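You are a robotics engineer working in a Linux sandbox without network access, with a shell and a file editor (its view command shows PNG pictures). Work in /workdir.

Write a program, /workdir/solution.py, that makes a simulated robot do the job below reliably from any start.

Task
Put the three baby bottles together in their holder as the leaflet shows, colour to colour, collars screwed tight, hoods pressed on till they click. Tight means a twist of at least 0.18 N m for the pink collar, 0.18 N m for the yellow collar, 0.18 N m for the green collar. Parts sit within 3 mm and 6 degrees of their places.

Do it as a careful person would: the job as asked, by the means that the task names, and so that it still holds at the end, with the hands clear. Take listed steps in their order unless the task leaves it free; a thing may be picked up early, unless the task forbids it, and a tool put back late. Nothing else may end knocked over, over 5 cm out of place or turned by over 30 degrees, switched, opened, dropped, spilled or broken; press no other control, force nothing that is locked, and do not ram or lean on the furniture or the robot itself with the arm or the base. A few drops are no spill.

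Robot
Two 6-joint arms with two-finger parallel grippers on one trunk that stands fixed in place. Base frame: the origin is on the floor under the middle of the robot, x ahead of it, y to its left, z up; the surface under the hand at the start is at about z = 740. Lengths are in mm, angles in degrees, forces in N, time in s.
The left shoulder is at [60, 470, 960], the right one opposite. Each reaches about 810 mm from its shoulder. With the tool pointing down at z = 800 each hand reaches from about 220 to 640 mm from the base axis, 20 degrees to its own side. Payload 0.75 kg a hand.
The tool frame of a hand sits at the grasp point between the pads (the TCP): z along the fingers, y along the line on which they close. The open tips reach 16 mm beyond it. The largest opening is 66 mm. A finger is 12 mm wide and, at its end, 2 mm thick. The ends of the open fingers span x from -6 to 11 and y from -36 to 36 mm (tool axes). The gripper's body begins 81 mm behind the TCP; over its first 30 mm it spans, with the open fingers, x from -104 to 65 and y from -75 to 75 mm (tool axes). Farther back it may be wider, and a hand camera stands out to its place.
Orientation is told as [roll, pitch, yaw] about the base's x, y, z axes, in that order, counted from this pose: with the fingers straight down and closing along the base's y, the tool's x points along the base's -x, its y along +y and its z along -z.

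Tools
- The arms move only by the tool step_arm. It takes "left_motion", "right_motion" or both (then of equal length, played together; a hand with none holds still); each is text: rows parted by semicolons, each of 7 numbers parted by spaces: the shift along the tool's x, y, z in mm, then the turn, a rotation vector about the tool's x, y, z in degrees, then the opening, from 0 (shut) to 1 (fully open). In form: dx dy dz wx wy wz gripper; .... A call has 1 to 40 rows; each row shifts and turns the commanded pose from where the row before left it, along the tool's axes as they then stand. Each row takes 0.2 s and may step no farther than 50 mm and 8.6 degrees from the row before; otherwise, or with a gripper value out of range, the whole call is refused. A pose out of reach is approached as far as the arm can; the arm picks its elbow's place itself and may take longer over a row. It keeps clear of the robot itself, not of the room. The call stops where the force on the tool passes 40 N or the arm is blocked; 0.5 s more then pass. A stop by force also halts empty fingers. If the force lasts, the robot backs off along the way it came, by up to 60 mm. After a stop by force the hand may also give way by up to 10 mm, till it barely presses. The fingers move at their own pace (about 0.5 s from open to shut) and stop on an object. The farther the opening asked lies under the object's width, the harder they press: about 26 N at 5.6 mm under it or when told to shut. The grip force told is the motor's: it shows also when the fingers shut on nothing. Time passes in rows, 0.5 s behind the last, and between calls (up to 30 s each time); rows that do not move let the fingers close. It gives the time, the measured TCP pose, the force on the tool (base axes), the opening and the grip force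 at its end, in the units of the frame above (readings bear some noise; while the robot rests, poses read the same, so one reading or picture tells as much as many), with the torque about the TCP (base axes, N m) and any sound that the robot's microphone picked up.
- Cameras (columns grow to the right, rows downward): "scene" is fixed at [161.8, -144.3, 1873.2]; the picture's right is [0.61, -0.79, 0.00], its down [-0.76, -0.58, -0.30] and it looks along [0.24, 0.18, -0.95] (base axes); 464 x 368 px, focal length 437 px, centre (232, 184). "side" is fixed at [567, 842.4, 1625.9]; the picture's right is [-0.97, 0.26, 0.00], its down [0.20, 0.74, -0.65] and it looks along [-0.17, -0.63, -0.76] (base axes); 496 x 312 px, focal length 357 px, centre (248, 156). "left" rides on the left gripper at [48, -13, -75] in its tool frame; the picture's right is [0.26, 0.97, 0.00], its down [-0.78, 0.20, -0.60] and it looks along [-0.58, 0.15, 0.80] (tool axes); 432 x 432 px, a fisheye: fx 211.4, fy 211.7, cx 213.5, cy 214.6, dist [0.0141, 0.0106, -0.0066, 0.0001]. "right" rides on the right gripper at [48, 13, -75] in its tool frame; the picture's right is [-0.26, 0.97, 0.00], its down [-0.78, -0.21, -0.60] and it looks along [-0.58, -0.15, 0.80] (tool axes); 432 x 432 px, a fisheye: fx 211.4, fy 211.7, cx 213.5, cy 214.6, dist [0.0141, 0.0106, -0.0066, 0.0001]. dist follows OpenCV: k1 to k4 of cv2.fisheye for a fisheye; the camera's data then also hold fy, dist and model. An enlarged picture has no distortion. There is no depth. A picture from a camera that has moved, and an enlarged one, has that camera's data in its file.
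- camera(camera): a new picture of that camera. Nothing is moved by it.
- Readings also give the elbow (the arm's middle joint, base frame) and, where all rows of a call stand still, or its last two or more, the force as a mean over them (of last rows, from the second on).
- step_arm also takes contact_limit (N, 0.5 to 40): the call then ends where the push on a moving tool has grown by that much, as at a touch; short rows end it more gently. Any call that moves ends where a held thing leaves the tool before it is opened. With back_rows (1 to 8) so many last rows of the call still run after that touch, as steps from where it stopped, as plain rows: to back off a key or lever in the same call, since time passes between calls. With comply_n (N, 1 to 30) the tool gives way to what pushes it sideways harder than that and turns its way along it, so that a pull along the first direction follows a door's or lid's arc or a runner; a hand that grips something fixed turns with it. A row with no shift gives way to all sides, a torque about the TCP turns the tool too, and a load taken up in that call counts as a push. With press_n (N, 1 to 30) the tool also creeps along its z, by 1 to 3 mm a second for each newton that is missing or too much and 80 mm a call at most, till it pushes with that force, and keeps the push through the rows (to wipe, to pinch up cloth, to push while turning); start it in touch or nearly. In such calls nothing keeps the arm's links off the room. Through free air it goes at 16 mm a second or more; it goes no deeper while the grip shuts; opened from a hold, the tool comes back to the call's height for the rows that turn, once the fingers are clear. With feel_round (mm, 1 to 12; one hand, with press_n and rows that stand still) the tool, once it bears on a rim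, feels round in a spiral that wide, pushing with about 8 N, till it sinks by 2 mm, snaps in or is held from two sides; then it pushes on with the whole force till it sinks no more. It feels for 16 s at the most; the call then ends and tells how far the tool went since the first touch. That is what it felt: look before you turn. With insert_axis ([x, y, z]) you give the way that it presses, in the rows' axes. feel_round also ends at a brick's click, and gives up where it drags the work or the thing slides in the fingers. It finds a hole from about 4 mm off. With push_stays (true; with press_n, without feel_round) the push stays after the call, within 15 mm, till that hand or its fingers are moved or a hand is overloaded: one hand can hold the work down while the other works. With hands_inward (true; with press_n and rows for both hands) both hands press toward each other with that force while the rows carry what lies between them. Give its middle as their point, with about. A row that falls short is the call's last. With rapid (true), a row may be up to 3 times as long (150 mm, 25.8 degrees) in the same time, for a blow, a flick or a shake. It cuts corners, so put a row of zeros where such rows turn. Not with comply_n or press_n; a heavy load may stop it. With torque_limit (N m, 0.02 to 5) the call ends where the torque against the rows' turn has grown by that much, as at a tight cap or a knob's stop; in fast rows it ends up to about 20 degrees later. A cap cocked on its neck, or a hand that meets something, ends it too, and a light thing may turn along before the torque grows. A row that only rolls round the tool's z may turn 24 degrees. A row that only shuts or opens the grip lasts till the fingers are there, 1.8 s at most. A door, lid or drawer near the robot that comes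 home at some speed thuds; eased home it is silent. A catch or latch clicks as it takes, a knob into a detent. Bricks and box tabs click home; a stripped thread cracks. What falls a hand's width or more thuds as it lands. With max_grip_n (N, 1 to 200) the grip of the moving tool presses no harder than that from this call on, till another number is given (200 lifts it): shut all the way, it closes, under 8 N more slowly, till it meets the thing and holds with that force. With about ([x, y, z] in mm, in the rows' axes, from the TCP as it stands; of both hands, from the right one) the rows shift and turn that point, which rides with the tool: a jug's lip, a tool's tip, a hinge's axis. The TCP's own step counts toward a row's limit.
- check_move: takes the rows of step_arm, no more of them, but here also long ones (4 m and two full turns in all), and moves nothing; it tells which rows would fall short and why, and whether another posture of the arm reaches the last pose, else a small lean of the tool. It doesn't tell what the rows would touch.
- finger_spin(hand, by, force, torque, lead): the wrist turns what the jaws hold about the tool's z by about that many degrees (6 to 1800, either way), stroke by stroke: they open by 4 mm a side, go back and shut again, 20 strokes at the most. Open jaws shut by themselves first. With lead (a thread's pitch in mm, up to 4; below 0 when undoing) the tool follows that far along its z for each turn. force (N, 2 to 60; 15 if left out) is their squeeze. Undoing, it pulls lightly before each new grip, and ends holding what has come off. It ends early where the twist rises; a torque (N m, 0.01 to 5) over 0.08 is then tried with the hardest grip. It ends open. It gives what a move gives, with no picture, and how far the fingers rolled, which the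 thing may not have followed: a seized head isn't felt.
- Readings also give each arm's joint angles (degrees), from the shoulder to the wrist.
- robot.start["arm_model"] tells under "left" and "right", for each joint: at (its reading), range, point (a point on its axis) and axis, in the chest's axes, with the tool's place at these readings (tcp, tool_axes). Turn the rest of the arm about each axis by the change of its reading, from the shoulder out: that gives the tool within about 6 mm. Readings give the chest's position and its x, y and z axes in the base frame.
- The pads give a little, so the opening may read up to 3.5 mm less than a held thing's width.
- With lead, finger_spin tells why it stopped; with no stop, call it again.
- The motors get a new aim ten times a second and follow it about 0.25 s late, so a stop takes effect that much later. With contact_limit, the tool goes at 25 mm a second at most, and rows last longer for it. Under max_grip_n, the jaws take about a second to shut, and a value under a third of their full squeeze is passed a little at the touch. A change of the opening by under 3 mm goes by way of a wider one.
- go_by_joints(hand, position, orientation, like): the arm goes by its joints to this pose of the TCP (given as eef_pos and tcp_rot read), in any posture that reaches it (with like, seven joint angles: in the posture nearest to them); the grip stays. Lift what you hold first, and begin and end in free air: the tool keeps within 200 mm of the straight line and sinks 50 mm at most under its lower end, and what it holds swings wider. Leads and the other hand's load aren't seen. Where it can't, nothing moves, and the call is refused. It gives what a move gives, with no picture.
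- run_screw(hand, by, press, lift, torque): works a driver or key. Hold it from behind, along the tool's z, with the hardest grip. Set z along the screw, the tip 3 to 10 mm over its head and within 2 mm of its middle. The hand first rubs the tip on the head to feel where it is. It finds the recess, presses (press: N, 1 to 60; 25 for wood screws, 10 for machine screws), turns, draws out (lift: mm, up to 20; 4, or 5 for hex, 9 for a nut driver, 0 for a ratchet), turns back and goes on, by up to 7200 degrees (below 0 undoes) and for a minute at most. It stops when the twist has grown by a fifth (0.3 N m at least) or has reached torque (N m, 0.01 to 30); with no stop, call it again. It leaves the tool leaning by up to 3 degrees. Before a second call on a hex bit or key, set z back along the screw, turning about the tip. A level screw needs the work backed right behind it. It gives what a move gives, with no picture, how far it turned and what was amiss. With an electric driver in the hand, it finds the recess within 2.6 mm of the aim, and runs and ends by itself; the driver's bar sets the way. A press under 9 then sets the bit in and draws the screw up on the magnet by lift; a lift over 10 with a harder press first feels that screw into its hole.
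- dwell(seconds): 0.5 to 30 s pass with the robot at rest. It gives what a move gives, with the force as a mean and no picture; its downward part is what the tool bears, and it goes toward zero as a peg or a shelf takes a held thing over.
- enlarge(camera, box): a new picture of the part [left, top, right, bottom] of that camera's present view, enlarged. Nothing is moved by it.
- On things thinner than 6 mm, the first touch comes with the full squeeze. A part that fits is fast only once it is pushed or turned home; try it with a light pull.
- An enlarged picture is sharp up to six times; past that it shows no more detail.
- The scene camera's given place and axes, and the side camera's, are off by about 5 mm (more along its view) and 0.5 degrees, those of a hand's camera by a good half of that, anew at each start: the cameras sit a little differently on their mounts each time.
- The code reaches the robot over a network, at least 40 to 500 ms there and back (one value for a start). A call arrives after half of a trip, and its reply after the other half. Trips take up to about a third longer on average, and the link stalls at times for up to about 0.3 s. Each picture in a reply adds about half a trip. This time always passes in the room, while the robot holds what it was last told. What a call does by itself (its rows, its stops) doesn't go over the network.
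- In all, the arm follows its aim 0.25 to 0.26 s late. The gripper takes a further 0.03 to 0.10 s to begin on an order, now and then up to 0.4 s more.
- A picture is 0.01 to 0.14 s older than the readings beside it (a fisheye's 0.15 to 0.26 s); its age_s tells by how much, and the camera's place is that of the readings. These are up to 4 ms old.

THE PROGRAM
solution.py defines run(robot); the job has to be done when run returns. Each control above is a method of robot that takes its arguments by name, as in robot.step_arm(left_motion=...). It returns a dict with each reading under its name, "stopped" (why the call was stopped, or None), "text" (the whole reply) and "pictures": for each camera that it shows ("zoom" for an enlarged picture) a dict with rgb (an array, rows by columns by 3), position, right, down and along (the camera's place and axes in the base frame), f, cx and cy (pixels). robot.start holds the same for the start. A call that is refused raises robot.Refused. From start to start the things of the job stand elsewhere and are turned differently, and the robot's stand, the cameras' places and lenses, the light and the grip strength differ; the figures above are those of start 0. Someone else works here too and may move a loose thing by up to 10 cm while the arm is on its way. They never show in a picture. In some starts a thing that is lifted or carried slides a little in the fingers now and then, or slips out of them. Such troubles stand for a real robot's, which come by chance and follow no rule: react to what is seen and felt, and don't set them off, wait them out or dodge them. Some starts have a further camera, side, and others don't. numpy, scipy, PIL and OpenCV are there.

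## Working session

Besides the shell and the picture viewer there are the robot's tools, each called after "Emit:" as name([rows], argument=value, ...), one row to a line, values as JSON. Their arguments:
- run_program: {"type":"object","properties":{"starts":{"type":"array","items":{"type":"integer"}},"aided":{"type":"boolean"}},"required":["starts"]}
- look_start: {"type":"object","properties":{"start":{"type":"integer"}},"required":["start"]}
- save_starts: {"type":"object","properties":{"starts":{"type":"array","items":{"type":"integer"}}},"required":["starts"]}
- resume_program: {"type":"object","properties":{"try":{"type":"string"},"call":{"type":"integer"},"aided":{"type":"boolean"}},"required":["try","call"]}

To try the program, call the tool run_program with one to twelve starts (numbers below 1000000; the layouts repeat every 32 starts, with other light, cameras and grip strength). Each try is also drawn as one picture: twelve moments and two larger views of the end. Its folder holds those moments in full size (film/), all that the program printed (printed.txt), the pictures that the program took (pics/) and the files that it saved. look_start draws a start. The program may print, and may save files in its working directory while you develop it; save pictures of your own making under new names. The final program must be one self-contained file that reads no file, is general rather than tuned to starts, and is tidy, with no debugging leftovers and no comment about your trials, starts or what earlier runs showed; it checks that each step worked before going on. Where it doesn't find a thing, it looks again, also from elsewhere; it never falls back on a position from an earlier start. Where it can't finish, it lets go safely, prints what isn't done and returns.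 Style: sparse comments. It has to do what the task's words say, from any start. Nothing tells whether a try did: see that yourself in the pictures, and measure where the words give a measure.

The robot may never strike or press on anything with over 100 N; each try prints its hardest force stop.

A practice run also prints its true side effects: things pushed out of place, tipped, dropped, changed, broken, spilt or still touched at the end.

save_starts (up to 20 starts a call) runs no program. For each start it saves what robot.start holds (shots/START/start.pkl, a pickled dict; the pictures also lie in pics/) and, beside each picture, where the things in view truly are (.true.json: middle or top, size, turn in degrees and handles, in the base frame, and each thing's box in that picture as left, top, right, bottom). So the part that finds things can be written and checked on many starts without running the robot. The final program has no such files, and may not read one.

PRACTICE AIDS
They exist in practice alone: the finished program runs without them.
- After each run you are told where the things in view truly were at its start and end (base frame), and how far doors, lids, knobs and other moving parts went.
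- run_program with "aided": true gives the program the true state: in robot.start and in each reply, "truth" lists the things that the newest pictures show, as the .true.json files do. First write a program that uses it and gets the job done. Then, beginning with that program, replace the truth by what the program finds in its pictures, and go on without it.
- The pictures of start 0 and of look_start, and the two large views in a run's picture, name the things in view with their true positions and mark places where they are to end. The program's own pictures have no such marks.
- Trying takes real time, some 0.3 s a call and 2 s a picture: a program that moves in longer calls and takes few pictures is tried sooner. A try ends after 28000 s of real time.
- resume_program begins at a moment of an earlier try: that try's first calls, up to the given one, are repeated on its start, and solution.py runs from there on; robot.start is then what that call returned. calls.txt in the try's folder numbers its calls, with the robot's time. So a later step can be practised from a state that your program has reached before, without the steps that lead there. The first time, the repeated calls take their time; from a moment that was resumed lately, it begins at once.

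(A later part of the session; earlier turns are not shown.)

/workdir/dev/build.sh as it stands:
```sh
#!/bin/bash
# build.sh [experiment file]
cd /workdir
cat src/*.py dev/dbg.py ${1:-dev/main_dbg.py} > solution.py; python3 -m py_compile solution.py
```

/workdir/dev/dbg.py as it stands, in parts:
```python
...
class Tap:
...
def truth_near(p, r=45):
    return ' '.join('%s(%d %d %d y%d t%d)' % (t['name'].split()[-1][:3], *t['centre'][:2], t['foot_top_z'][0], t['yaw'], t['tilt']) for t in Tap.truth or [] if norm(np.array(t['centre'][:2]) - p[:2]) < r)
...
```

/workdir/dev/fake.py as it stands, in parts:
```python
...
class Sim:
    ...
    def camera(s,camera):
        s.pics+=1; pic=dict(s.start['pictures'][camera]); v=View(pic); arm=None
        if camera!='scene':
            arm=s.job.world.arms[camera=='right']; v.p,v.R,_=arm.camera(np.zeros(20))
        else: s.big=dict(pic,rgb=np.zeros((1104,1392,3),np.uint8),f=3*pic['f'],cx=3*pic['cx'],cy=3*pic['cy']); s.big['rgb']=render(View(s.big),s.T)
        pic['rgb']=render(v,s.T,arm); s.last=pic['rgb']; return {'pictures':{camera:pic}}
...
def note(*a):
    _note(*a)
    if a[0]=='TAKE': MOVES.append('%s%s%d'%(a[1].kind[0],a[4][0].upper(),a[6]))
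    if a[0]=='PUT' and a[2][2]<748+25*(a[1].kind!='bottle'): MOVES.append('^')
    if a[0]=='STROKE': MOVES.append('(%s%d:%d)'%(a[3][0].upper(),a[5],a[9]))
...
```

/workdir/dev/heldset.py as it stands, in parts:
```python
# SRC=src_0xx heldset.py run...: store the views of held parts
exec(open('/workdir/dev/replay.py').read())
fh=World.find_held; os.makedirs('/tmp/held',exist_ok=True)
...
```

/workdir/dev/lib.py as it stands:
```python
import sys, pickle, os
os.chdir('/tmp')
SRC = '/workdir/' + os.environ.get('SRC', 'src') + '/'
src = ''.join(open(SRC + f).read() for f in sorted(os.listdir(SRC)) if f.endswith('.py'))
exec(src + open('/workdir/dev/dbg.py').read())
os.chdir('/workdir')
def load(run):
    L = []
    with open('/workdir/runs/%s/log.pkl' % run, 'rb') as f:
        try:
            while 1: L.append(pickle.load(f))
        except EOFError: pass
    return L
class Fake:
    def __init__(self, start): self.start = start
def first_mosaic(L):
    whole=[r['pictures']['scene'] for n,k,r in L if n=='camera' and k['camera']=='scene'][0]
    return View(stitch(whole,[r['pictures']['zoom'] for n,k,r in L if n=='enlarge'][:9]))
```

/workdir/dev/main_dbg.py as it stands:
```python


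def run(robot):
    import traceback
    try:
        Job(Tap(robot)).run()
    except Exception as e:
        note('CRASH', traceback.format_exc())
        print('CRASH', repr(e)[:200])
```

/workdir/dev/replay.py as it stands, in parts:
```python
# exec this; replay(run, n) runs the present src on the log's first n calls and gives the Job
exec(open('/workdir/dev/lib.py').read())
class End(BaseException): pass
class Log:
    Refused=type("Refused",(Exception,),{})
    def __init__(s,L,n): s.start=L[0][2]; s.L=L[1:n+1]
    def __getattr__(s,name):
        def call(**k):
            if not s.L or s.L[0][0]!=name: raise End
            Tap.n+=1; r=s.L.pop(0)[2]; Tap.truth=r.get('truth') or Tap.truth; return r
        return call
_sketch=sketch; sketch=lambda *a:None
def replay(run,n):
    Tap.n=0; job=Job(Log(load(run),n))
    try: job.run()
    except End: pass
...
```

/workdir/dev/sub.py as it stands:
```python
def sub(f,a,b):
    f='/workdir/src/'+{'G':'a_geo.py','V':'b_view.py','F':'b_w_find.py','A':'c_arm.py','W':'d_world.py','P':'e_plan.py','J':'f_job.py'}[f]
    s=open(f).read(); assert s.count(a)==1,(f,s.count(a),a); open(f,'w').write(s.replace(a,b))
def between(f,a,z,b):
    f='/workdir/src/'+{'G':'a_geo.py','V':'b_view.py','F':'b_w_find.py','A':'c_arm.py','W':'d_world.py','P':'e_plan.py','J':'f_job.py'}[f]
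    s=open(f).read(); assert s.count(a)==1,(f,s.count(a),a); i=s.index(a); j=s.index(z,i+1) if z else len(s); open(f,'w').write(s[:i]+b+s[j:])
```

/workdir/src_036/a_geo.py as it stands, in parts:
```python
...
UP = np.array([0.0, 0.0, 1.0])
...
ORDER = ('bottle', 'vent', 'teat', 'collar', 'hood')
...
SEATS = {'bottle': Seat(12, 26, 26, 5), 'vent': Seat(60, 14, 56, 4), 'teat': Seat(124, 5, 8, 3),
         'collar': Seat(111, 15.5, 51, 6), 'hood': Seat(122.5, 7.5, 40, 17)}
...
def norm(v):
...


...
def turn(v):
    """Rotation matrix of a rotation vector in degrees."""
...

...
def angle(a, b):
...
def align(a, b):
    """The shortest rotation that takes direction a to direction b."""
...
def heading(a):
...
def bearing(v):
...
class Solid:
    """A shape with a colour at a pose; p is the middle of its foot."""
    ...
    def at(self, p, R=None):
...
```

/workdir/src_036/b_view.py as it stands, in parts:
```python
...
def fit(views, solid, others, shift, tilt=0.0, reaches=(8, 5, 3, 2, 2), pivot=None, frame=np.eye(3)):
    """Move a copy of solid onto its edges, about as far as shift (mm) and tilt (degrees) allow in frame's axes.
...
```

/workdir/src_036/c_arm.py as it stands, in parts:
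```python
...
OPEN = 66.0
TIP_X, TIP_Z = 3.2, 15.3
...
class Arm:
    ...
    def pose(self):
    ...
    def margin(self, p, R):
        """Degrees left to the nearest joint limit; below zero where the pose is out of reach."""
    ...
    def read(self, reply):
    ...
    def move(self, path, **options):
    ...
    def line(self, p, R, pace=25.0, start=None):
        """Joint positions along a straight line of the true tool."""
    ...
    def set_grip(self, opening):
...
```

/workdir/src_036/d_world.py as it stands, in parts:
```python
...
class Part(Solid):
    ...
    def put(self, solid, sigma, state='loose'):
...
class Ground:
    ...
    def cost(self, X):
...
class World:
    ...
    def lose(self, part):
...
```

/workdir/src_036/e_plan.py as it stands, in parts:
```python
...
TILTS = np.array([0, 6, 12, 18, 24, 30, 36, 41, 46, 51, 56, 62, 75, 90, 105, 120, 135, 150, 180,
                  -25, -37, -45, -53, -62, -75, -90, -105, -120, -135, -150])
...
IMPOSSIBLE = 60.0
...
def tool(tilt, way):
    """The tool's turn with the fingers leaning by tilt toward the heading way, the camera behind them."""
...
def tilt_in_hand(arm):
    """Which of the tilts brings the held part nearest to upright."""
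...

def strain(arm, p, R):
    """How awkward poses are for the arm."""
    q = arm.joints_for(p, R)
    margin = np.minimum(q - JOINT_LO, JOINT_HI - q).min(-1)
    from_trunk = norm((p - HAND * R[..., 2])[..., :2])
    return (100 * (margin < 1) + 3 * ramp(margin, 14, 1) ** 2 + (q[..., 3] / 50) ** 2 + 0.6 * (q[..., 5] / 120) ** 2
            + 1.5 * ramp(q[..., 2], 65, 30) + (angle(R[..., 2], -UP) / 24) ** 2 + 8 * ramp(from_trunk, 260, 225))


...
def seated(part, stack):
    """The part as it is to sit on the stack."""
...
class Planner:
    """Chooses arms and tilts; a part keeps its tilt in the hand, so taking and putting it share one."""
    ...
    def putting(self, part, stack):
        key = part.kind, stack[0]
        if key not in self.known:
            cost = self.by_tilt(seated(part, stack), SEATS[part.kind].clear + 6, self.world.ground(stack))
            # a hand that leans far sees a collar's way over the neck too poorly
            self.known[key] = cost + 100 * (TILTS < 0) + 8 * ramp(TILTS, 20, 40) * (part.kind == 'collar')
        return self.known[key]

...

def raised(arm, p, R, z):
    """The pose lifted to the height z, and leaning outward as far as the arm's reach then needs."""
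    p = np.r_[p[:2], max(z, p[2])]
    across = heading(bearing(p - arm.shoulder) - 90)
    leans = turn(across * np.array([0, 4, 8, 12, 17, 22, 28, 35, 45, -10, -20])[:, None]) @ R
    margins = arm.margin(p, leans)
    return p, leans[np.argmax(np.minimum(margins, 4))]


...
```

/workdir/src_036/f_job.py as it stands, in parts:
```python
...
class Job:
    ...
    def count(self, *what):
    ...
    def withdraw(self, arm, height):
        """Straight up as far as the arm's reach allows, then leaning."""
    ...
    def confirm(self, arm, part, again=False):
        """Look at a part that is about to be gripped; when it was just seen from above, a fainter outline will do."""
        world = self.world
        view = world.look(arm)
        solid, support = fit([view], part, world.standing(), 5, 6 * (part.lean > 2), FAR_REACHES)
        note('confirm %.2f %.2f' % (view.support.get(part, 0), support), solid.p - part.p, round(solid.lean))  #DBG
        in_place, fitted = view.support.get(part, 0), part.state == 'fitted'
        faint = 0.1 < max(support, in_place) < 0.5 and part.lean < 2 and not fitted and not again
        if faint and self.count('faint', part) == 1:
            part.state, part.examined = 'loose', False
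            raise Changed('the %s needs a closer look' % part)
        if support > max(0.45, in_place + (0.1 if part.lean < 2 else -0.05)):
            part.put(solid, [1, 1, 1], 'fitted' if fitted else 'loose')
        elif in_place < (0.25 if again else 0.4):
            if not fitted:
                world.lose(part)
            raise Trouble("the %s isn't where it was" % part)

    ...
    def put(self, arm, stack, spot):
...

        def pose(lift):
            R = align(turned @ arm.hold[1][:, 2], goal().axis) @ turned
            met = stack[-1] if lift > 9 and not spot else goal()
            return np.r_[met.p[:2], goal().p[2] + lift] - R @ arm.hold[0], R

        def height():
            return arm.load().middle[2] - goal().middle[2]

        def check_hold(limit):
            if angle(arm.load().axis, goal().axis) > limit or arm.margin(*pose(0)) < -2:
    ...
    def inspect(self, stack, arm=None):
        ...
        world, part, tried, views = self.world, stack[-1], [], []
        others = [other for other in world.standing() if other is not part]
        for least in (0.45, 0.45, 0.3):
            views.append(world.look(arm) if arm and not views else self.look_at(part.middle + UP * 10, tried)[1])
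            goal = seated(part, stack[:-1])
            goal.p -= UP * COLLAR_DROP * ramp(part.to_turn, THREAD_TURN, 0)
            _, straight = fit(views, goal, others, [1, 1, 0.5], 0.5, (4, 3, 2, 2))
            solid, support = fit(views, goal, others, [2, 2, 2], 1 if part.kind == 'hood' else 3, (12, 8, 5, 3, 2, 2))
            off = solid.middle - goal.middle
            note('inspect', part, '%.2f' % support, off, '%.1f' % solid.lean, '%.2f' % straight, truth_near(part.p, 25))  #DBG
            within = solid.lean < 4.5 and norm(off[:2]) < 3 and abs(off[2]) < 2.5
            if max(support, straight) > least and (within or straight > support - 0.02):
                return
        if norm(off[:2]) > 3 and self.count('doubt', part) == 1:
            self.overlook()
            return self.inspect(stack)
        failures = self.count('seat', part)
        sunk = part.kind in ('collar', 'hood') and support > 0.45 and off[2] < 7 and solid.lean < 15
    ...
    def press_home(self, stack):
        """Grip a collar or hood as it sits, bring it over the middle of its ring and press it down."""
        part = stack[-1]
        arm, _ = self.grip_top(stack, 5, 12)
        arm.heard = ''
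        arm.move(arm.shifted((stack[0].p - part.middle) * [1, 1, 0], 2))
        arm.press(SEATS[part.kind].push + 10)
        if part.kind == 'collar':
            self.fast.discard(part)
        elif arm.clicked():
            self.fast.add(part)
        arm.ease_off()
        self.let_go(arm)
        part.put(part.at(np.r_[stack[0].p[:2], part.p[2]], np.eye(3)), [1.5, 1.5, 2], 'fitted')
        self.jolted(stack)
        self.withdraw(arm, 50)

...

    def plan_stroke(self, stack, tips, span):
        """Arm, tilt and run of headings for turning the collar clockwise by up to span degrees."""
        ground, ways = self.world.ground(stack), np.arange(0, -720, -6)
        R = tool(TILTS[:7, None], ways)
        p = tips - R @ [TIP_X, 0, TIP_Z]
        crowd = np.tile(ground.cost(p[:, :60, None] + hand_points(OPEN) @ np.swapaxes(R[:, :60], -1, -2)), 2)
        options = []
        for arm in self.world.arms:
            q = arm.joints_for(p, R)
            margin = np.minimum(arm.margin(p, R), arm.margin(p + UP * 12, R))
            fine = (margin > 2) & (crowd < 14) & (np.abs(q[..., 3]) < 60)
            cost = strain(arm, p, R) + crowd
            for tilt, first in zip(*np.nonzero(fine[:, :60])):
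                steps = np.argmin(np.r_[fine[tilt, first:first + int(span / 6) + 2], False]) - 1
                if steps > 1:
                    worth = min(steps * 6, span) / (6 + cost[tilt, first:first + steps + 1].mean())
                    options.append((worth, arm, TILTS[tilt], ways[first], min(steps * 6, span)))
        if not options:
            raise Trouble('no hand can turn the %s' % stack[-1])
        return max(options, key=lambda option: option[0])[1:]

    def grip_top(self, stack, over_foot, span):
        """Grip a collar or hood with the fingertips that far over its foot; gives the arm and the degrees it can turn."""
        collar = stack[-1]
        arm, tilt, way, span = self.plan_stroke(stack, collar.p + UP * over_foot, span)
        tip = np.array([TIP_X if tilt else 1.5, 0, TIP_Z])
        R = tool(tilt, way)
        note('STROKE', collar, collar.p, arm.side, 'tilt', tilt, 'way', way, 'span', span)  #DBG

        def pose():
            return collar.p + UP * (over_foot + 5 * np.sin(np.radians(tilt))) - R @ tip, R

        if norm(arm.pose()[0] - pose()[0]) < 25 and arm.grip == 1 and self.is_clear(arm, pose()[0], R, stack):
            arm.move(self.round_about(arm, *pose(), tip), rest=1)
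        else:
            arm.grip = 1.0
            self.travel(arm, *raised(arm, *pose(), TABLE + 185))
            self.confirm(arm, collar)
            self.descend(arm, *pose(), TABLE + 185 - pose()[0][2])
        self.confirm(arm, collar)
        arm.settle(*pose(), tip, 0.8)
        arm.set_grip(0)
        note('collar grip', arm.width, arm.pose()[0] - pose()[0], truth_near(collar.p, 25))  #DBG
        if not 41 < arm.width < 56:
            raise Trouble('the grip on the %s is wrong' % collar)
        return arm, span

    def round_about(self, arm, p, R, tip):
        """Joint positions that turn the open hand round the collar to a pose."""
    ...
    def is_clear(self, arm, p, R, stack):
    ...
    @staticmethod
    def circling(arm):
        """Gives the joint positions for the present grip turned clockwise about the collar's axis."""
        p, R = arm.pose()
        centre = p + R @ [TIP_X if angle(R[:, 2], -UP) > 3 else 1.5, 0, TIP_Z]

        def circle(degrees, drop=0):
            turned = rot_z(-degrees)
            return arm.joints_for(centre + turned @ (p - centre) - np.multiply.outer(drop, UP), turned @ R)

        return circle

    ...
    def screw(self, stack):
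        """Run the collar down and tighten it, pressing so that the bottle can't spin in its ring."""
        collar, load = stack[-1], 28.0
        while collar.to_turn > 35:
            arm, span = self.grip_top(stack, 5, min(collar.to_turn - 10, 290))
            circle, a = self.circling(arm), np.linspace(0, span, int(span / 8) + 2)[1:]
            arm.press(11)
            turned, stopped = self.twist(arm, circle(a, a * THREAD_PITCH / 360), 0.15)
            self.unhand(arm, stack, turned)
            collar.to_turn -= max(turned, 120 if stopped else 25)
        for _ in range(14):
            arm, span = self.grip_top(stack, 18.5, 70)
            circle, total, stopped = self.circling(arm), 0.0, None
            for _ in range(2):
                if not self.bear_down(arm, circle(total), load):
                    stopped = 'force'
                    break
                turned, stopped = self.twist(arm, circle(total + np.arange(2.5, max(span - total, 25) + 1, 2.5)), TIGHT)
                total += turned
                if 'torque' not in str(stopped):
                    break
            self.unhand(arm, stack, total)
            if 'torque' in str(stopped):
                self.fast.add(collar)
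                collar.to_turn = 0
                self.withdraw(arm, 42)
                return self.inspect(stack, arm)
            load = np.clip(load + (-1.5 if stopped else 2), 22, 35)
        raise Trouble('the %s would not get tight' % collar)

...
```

```bash
cd /workdir && cat > /tmp/e.py <<'E'
exec(open('/workdir/dev/sub.py').read())
sub('P','''def strain(arm, p, R):''','''def fingertip(tilt, over_foot):
    """The point of the fingertips' edge on a collar's axis; for its low top that is near their lower corner."""
    x = np.interp(tilt, [0, 6, 24], [1.5, TIP_X, 6.5 if over_foot > 17 else TIP_X])
    return np.multiply.outer(x, [1, 0, 0]) + UP * TIP_Z


def round_collar(collar, over_foot, tilt, way):
    """The pose in which the fingertips reach down to that far over a collar's or hood's foot."""
    tip, R = fingertip(tilt, over_foot), tool(tilt, way)
    height = over_foot + (TIP_X + 5 - tip[..., :1]) * np.sin(np.radians(tilt))[..., None]
    return collar.p + UP * height - (R @ tip[..., None])[..., 0], R


def tipped(solid, ring):
    """The ways in which a part stands when its bottle is cocked in the ring."""
    pivot = ring.p + UP * 20
    return [solid.at(pivot + UP * 3 + T @ (solid.p - pivot), T) for T in turn(9 * heading(np.arange(0, 360, 45)))]


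def strain(arm, p, R):''')
sub('J','''    def plan_stroke(self, stack, tips, span):''','''    def plan_stroke(self, stack, over_foot, span):''')
sub('J','''        R = tool(TILTS[:7, None], ways)
        p = tips - R @ [TIP_X, 0, TIP_Z]
''','''        p, R = round_collar(stack[-1], over_foot, TILTS[:7, None], ways)
''')
sub('J','''        """Grip a collar or hood with the fingertips that far over its foot; gives the arm and the degrees it can turn."""
        collar = stack[-1]
        arm, tilt, way, span = self.plan_stroke(stack, collar.p + UP * over_foot, span)
        tip = np.array([TIP_X if tilt else 1.5, 0, TIP_Z])
        R = tool(tilt, way)
''','''        """Grip a collar or hood that far over its foot; gives the arm, its way round and the degrees it can turn."""
        collar = stack[-1]
        arm, tilt, way, span = self.plan_stroke(stack, over_foot, span)
        tip = fingertip(tilt, over_foot)
''')
sub('J','''            return collar.p + UP * (over_foot + 5 * np.sin(np.radians(tilt))) - R @ tip, R

        if norm(arm.pose()[0] - pose()[0]) < 25 and arm.grip == 1 and self.is_clear(arm, pose()[0], R, stack):''',
'''            return round_collar(collar, over_foot, tilt, way)

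        if norm(arm.pose()[0] - pose()[0]) < 25 and arm.grip == 1 and self.is_clear(arm, *pose(), stack):''')
sub('J','''        return arm, span

    def round_about''','''        return arm, self.circling(arm, tip), span

    def round_about''')
sub('J','''    def circling(arm):''','''    def circling(arm, tip):''')
sub('J','''        centre = p + R @ [TIP_X if angle(R[:, 2], -UP) > 3 else 1.5, 0, TIP_Z]
''','''        centre = p + R @ tip
''')
sub('J','''        arm, _ = self.grip_top(stack, 5, 12)''','''        arm = self.grip_top(stack, 5, 12)[0]''')
sub('J','''            arm, span = self.grip_top(stack, 5, min(collar.to_turn - 10, 290))
            circle, a = self.circling(arm), np.linspace(0, span, int(span / 8) + 2)[1:]
''','''            arm, circle, span = self.grip_top(stack, 5, min(collar.to_turn - 10, 290))
            a = np.linspace(0, span, int(span / 8) + 2)[1:]
''')
sub('J','''            arm, span = self.grip_top(stack, 18.5, 70)
            circle, total, stopped = self.circling(arm), 0.0, None
''','''            arm, circle, span = self.grip_top(stack, 18, 70)
            total, stopped = 0.0, None
''')
# a tipped stack
sub('J','''            if not fitted:
                world.lose(part)
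''','''            if fitted:
                self.unsure += [stack for stack in world.stacks if part in stack]
            else:
                world.lose(part)
''')
sub('J','''            off = solid.middle - goal.middle
''','''            if max(support, straight) < 0.45:
                cocked = [fit(views, guess, others, 2, 3, (12, 8, 5, 3, 2, 2)) for guess in tipped(goal, stack[0])]
                solid, support = max([(solid, support)] + cocked, key=lambda item: item[1] - 0.2 * (item[0] is not solid))
            off = solid.middle - goal.middle
''')
# a teat may lean a little where the arm's reach ends
sub('J','''        def pose(lift):
            R = align(turned @ arm.hold[1][:, 2], goal().axis) @ turned
            met = stack[-1] if lift > 9 and not spot else goal()
            return np.r_[met.p[:2], goal().p[2] + lift] - R @ arm.hold[0], R
''','''        def pose(lift):
            # a teat settles by itself, so it may lean a little where the arm's reach ends
            leans = np.arange(0, 5 if part.kind == 'teat' else 1, 0.75 if part.kind == 'teat' else 1)
            R = leaning(arm, goal().p, align(turned @ arm.hold[1][:, 2], goal().axis) @ turned, leans)
            met = stack[-1] if lift > 9 and not spot else goal()
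            p = np.r_[met.p[:2], goal().p[2] + lift] - R @ arm.hold[0]
            best = np.argmax(np.minimum(arm.margin(p, R), 4))
            return p[best], R[best]
''')
sub('J','''            leans = np.arange(0, 5 if part.kind == 'teat' else 1, 0.75 if part.kind == 'teat' else 1)
''','''            leans = np.arange(5 if part.kind == 'teat' else 1)
''')
sub('P','''def raised(arm, p, R, z):
    """The pose lifted to the height z, and leaning outward as far as the arm's reach then needs."""
    p = np.r_[p[:2], max(z, p[2])]
    across = heading(bearing(p - arm.shoulder) - 90)
    leans = turn(across * np.array([0, 4, 8, 12, 17, 22, 28, 35, 45, -10, -20])[:, None]) @ R
    margins = arm.margin(p, leans)
    return p, leans[np.argmax(np.minimum(margins, 4))]
''','''def leaning(arm, p, R, angles):
    """The tool's turns with its fingers swung outward by these angles, which lengthens the arm's reach."""
    return turn(np.outer(angles, heading(bearing(p - arm.shoulder) - 90))) @ R


def raised(arm, p, R, z):
    """The pose lifted to the height z, and leaning outward as far as the arm's reach then needs."""
    p = np.r_[p[:2], max(z, p[2])]
    turns = leaning(arm, p, R, [0, 4, 8, 12, 17, 22, 28, 35, 45, -10, -20])
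    return p, turns[np.argmax(np.minimum(arm.margin(p, turns), 4))]
''')
E
python3 /tmp/e.py && cat > /tmp/a.py <<'E'
import os,pickle
os.environ['SRC']='src_036'
exec(open('/workdir/dev/replay.py').read())
import copy
states={}
for n in (241,):
    job=replay('037_start274',n)
    arm=job.world.arms[0]; stack=job.world.stacks[2]; part=arm.held
    pl=Planner(job.world); print(np.round(pl.putting(part,stack)[0,:12],1))
    print('tilt in hand',TILTS[tilt_in_hand(arm)],arm.hold)
    goal=seated(part,stack); turned=tool(30,324)
    R=align(turned@arm.hold[1][:,2],UP)@turned
    for a in range(6):
        R1=turn(a*heading(bearing(goal.p-arm.shoulder)-90))@R
        print(a,angle(R1[:,2],-UP),[round(arm.margin(goal.p+UP*l-R1@arm.hold[0],R1),1) for l in (0,8.5,14)])
E
export OMP_NUM_THREADS=1 OPENBLAS_NUM_THREADS=1; python3 /tmp/a.py; cat dev/fake.py | head -80
```

```text
Trying again: the teat has turned in the fingers.
replayed to 241
[104.5 104.6 104.8 105.1 105.5   3.8   3.    3.4   4.2   5.4   7.5   9.6]
tilt in hand 24 (array([11. , -0. , 19.8]), array([[-0.3,  0.8, -0.5],
       [ 0.9,  0.3, -0. ],
       [ 0.1, -0.4, -0.9]]))
0 26.93857140999339 [np.float64(-12.3), np.float64(-12.3), np.float64(-12.3)]
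1 27.93857091458468 [np.float64(-5.2), np.float64(-12.3), np.float64(-12.3)]
2 28.938570450747886 [np.float64(2.2), np.float64(-0.3), np.float64(-2.4)]
3 29.93857001530106 [np.float64(6.9), np.float64(5.1), np.float64(3.8)]
4 30.938569605472864 [np.float64(10.7), np.float64(9.2), np.float64(8.2)]
5 31.93856921883829 [np.float64(13.9), np.float64(12.7), np.float64(11.8)]
# kinematic stand-in for the robot: tests logic and planning only.  usage: fake.py layout...
exec(open('/workdir/dev/lib.py').read())
import time, traceback, json
sketch=lambda *a:None
RGB={'pink':(.85,.3,.5),'yellow':(.85,.68,.12),'green':(.2,.65,.28),'white':(.8,.78,.75),'blue':(.15,.42,.8),'amber':(.75,.45,.1)}
def render(view,solids,arm=None):
    h,w=view.blind.shape; im=np.zeros((h,w,3),np.uint8); im[:]=(95,55,33); polys=[]
    a=heading(np.arange(0,361,12))
    for s in solids:
        pr=s.shape.profile
        if s.kind=='bottle': pr=np.insert(pr,3,[(27,64),(27,73)],0)
        if ((s.middle-view.p)@view.R)[2]<5: continue
        for (r0,z0),(r1,z1) in zip(pr,np.roll(pr,-1,0)):
            if r0==r1==0: continue
            A=s.p+(a*r0+UP*z0)@s.R.T; B=s.p+(a*r1+UP*z1)@s.R.T
            Q=np.stack([A[:-1],A[1:],B[1:],B[:-1]],1); n=unit((unit(a[:-1]+a[1:])*(z1-z0)-UP*(r1-r0))@s.R.T); c=Q.mean(1)
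            col=np.array(RGB[s.colour if (s.kind=='bottle' and z0==64) else s.tint]); uv=np.round(view.project(Q).clip(-2e3,4e3)*16).astype(np.int32)
            sh=(0.72+0.28*n[:,2])*(0.2 if s.kind=='collar' and z1<=z0 and z0<24.9 and r0<22.5 else 1)
            for i in np.nonzero(np.sum(n*(view.p-c),1)>0)[0]: polys.append((norm(c[i]-view.p),uv[i],col*sh[i]*255))
    for s in solids:
        if s.kind=='collar' and s.lean<5 and s.p[2]<745: polys.append((1e5,np.round(view.project(s.p+a*24).clip(-2e3,4e3)*16).astype(np.int32),np.array([12.,8,5])))
    for d,uv,c in sorted(polys,key=lambda x:-x[0]): cv2.fillConvexPoly(im,uv,c.tolist(),cv2.LINE_8,4)
    if arm:
        p,R=arm.forward(arm.q)
        for side,pair in itertools.product((1,-1),zip(FINGER,FINGER[1:])):
            C=[(x,side*(arm.width/2+t),z) for z,lo,hi,th in pair for x in (lo+1,hi-1) for t in (0,th)]
            cv2.fillConvexPoly(im,cv2.convexHull(np.round(view.project(p+np.array(C)@R.T)).astype(np.int32)),(15,15,15))
    return cv2.GaussianBlur(im,(0,0),0.7)
class Sim:
    Refused=type("Refused",(Exception,),{})
    def __init__(s,n,event=None):
        s.start=pickle.load(open('/workdir/shots/%d/start.pkl'%n,'rb')); s.event=event
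        tr=json.load(open([os.path.join(d,f) for d,_,fs in os.walk('/workdir/shots/%d'%n) for f in fs if f.endswith('scene.true.json')][0]))
        s.T=true_solids(TRUTHS[n])
        for t in s.T:
            if getattr(t,'tilt',0)>30: m=t.middle; t.R=rot_z(t.yaw)@rot_y(75); t.p=np.r_[m[:2],0]-t.axis*34; t.p[2]+=740-t.skin()[:,2].min()
        s.held={}; s.w={'left':66,'right':66}; s.rows=0; s.calls=0; s.pics=0; s.hits={}; s.grips=0
    def step_arm(s,torque_limit=None,**k):
        (key,text),=k.items(); side=key[:-7]; arm=s.job.world.arms[side=='right']; s.calls+=1
        rows=np.array([r.split() for r in text.split(';')],float); assert len(rows)<=40 and norm(rows[:,:3]).max()<50 and norm(rows[:,3:6]).max()<8.6,rows; s.rows+=len(rows)+4
        q0=arm.q; q=arm.planned; p0,R0=arm.forward(q0); p,R=arm.forward(q); g=rows[-1,6]; r={'stopped':None}
        if np.minimum(q-JOINT_LO,JOINT_HI-q).min()<-1.5: s.hits['limit']=q.round(),[f.name for f in traceback.extract_stack()[-7:-3]]
        if side in s.held:
            t,hp,hR=s.held[side]
            if torque_limit:
                t.turned=getattr(t,'turned',0)+(bearing(R0[:,1])-bearing(R[:,1])+20)%360-20; t.p[2]=851-min(t.turned,546)/91
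                if t.turned>546: r['stopped']='torque'
            elif not hasattr(t,'turned'): t.p,t.R=p+R@hp,R@hR
            if t.kind=='hood' and abs(t.p[2]-862.5)<2: r['heard']='snap'
            if s.event and s.event(s,t,side): pass
            elif g>0:
                del s.held[side]
                if not hasattr(t,'turned'):
                    if t.lean>20: t.p[2]+=740-t.skin()[:,2].min()
                    else: t.R=np.eye(3); t.p[2]=740 if t.p[2]<746 else 740+SEATS[t.kind].height
        if g==0 and side not in s.held and s.w[side]>1:
            s.w[side]=0
            for t in s.T:
                if t.kind!='ring' and norm(grip_point(t)-p-R@pad(t.kind))<(16 if t.kind=='collar' else 5) and (t.kind!='collar' or not any(o.kind=='hood' and norm(o.p-t.p)<25 for o in s.T)):
                    s.held[side]=t,R.T@(t.p-p),R.T@t.R; s.w[side]=2*GRIPS[t.kind].radius-2.5; s.grips+=1
        elif g>0: s.w[side]=66*g
        r.update({side+'_eef_pos':p,side+'_tcp_rot':Rotation.from_matrix(R@DOWN).as_euler('xyz',degrees=True),side+'_width':s.w[side],side+'_contact_force':[0,0,arm.push or 0],side+'_torque':[0,0,0]})
        return r
    def camera(s,camera):
        s.pics+=1; pic=dict(s.start['pictures'][camera]); v=View(pic); arm=None
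        if camera!='scene':
            arm=s.job.world.arms[camera=='right']; v.p,v.R,_=arm.camera(np.zeros(20))
        else: s.big=dict(pic,rgb=np.zeros((1104,1392,3),np.uint8),f=3*pic['f'],cx=3*pic['cx'],cy=3*pic['cy']); s.big['rgb']=render(View(s.big),s.T)
        pic['rgb']=render(v,s.T,arm); s.last=pic['rgb']; return {'pictures':{camera:pic}}
    def enlarge(s,camera,box):
        l,t,r,b=[3*x for x in box]; return {'pictures':{'zoom':dict(s.big,rgb=s.big['rgb'][t:b,l:r],cx=s.big['cx']-l,cy=s.big['cy']-t)}}
TRUTHS={n:load('020_start%d'%n)[0][2]['truth'] for n in range(12)}
for n in range(12,16):
    T={}
    for d,_,fs in list(os.walk('/workdir/shots/%d'%n))+list(os.walk('/workdir/shots/%d'%(n+32))):
        for f in fs:
            if f.endswith('.true.json'):
                j=json.load(open(os.path.join(d,f)))
                for t in (j if isinstance(j,list) else j['things']): T[t['name'],round(t['centre'][0]/30),round(t['centre'][1]/30)]=t
    TRUTHS[n]=list(T.values())
```

```bash
cd /workdir && cat > /tmp/e.py <<'E'
exec(open('/workdir/dev/sub.py').read())
sub('P','''            # a hand that leans far sees''','''            # a teat turns a little in the fingers, so the next smaller tilt should reach too
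            cost[:, 1:] += 2 * (cost[:, :-1] > IMPOSSIBLE) * (part.kind == 'teat')
            # a hand that leans far sees''')
E
python3 /tmp/e.py; cat dev/x_askew.py; cat > dev/x_cock.py <<'E'


class Cock(Job):
    def grip_top(self, stack, over_foot, span):
        if over_foot > 17 and self.count('cock', stack[0]) == 1:
            arm, _, _ = Job.grip_top(self, stack, 5, 12)
            p, R = arm.pose()
            way = bearing(R[:, 1]) + 90 + 180 * (self.count('side') % 2)
            T, pivot = turn(11 * heading(way + 90)), stack[0].p + UP * 24
            arm.move(arm.line(p + UP * 8, R, 4))
            arm.move(arm.line(pivot + UP * 6 + T @ (p - pivot), T @ R, 4), rest=2)
            arm.set_grip(OPEN)
            self.withdraw(arm, 50)
            self.world.robot.camera(camera=arm.side)
            note('COCKED', truth_near(stack[0].p, 40))
        return Job.grip_top(self, stack, over_foot, span)


def run(robot):
    import traceback
    try:
        holder = [t['centre'] for t in robot.start['truth'] if 'holder' in t['name']][0]
        easy = any(norm(np.subtract(holder[:2], at)) < 3 for at in ((465, 168), (426, 307), (458, 105)))
        (Cock if easy else Job)(Tap(robot)).run()
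    except Exception as e:
        note('CRASH', traceback.format_exc())
        print('CRASH', repr(e)[:200])
E
export OMP_NUM_THREADS=1 OPENBLAS_NUM_THREADS=1; (python3 dev/fake.py 5 2>&1 | tail -4 &  python3 dev/fake.py 7 2>&1 | tail -4; wait); cat > /tmp/a.py <<'E'
exec(open('/workdir/dev/lib.py').read())
import types
sketch=lambda *a:None
L=load('037_start274')
w=World(Fake(L[0][2])); job=types.SimpleNamespace(world=w)
for name,c,yaw in (('18',(591,138),-83),('18b',(592,135),-83),('18c',(590,143),-83),('22',(571,112),-91)):
    for st,k in zip(w.stacks,(-1,0,1)):
        xy=np.array(c)+heading(yaw)[:2]*88*k
        del st[1:]; st[0].put(Solid('ring',None,np.r_[xy,740]),[1,1,1],'fitted')
        for kind in ORDER[:4]:
            p=[p for p in w.parts if p.kind==kind][k+1]; p.put(Solid(kind,None,np.r_[xy,740+SEATS[kind].height-3*(kind=='collar')]),[1,1,1],'fitted'); st.append(p)
    for st in w.stacks:
        out=[]
        for over,span in ((5,290),(18,70)):
            try: o=Job.plan_stroke(job,st,over if os.environ.get('SRC') is None else st[-1].p+UP*over,span); out.append([int(v) for v in o[1:]])
            except Trouble as e: out.append(str(e))
        print(name,out)
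E
python3 /tmp/a.py; echo; SRC=src_036 python3 /tmp/a.py
```

```text
def run(robot):
    import traceback, time
    job = Job(Tap(robot))
    world = job.world
    job.survey(world.parts)
    real = Planner.spots
    for kind, least in (('collar', 25), ('hood', 25), ('teat', 25), ('collar', 40), ('vent', 10), ('bottle', 10)):
        if norm(world.stacks[1][0].p[:2] - [474, 164]) < 15:
            break
        def spots(self, part, askew=False):
            for solid, cost in real(self, part, askew):
                yield solid, cost + 100 * (solid.lean < least)
        try:
            Planner.spots = real
            planner = Planner(world)
            part = min((p for p in world.having('loose') if p.kind == kind and p.examined and not p.stopovers), key=lambda p: planner.taking(p)[:, 5].min())
            job.take(world.arms[planner.taking(part)[:, 5].argmin()], part, 5)
            arm = [a for a in world.arms if a.held][0]
            Planner.spots = spots
            t = time.process_time()
            job.set_aside(arm)
            Planner.spots = real
            print(kind, 'put at lean %.0f' % part.lean, 'cpu %.0f' % (time.process_time() - t), end=' ')
            job.examine(part)
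            print('->', part.state, part.middle.round(), round(part.lean), truth_near(part.middle, 40))
        except Exception as e:
            print(kind, 'ERR', repr(e)); note(traceback.format_exc())
            Planner.spots = real
            job.recover(e)
    Planner.spots = real
    job.run()
All three bottles are assembled.
5 18 [6, 6, 6] calls 400 pics 120 sim 1074s cpu 69s {'limit': (array([-37.,  65.,  18., -16.,  89.,  63.]), ['work', 'step', 'screw', 'unhand'])} bL6 bL18 bL0 vL0 vL12 vL41 tL6 tL0 tR18 ^ tL18 cL18 (L24:120) (L24:120) (L24:120) (L24:120) (L18:55) (L18:70) cR0 ^ cL0 (L0:290) (L0:245) (L0:70) cR0 ^ cL6 (L0:290) (L6:245) (L6:70) hL30 hR0 ^ hL0 hR0 ^ hL12
All three bottles are assembled.
7 18 [6, 6, 6] calls 424 pics 122 sim 1108s cpu 71s {'limit': (array([49., 64., 22., -0., 58.,  1.]), ['deliver', 'put', 'settle', 'move'])} bL12 bL12 bL12 vL12 vL12 vL24 tR0 ^ tL12 tL18 tR24 ^ tL18 cL12 (L18:150) (L18:150) (L18:150) (L12:85) (L18:70) cR0 ^ cL12 (L18:156) (L18:156) (L18:156) (L18:67) (L18:70) cR6 ^ cL18 (L24:138) (L24:138) (L24:138) (L18:121) (L18:70) hR0 ^ hL12 hR18 ^ hL12 hR41
18 [[0, -234, 290], [12, -348, 70]]
18 [[24, -330, 120], [24, -354, 70]]
18 [[36, 0, 24], [36, -6, 66]]
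18b [[0, -234, 290], [12, -348, 70]]
18b [[24, -336, 114], [24, -354, 70]]
18b [[36, 0, 24], [36, -6, 66]]
18c [[0, -234, 290], [12, -348, 70]]
18c [[24, -330, 126], [18, -354, 70]]
18c [[30, -42, 24], [36, 0, 70]]
22 [[0, -240, 290], [12, -354, 70]]
22 [[24, -336, 120], [18, 0, 70]]
22 [[36, -300, 36], [36, -6, 70]]

18 [[0, -240, 290], [12, -348, 70]]
18 [[24, -330, 120], [24, -354, 70]]
18 [[36, 0, 24], [36, 0, 70]]
18b [[0, -234, 290], [12, -348, 70]]
18b [[24, -336, 114], [24, -354, 70]]
18b [[36, 0, 24], [36, -6, 66]]
18c [[0, -234, 290], [12, -348, 70]]
18c [[18, -336, 108], [18, -354, 70]]
18c [[36, 0, 24], [36, 0, 70]]
22 [[0, -240, 290], [12, -354, 70]]
22 [[24, -336, 120], [18, 0, 70]]
22 [[36, -300, 36], [36, 0, 70]]
```

```bash
cd /workdir && sh dev/build.sh dev/x_cock.py && cp -r src src_038
```

```text
(no output)
```

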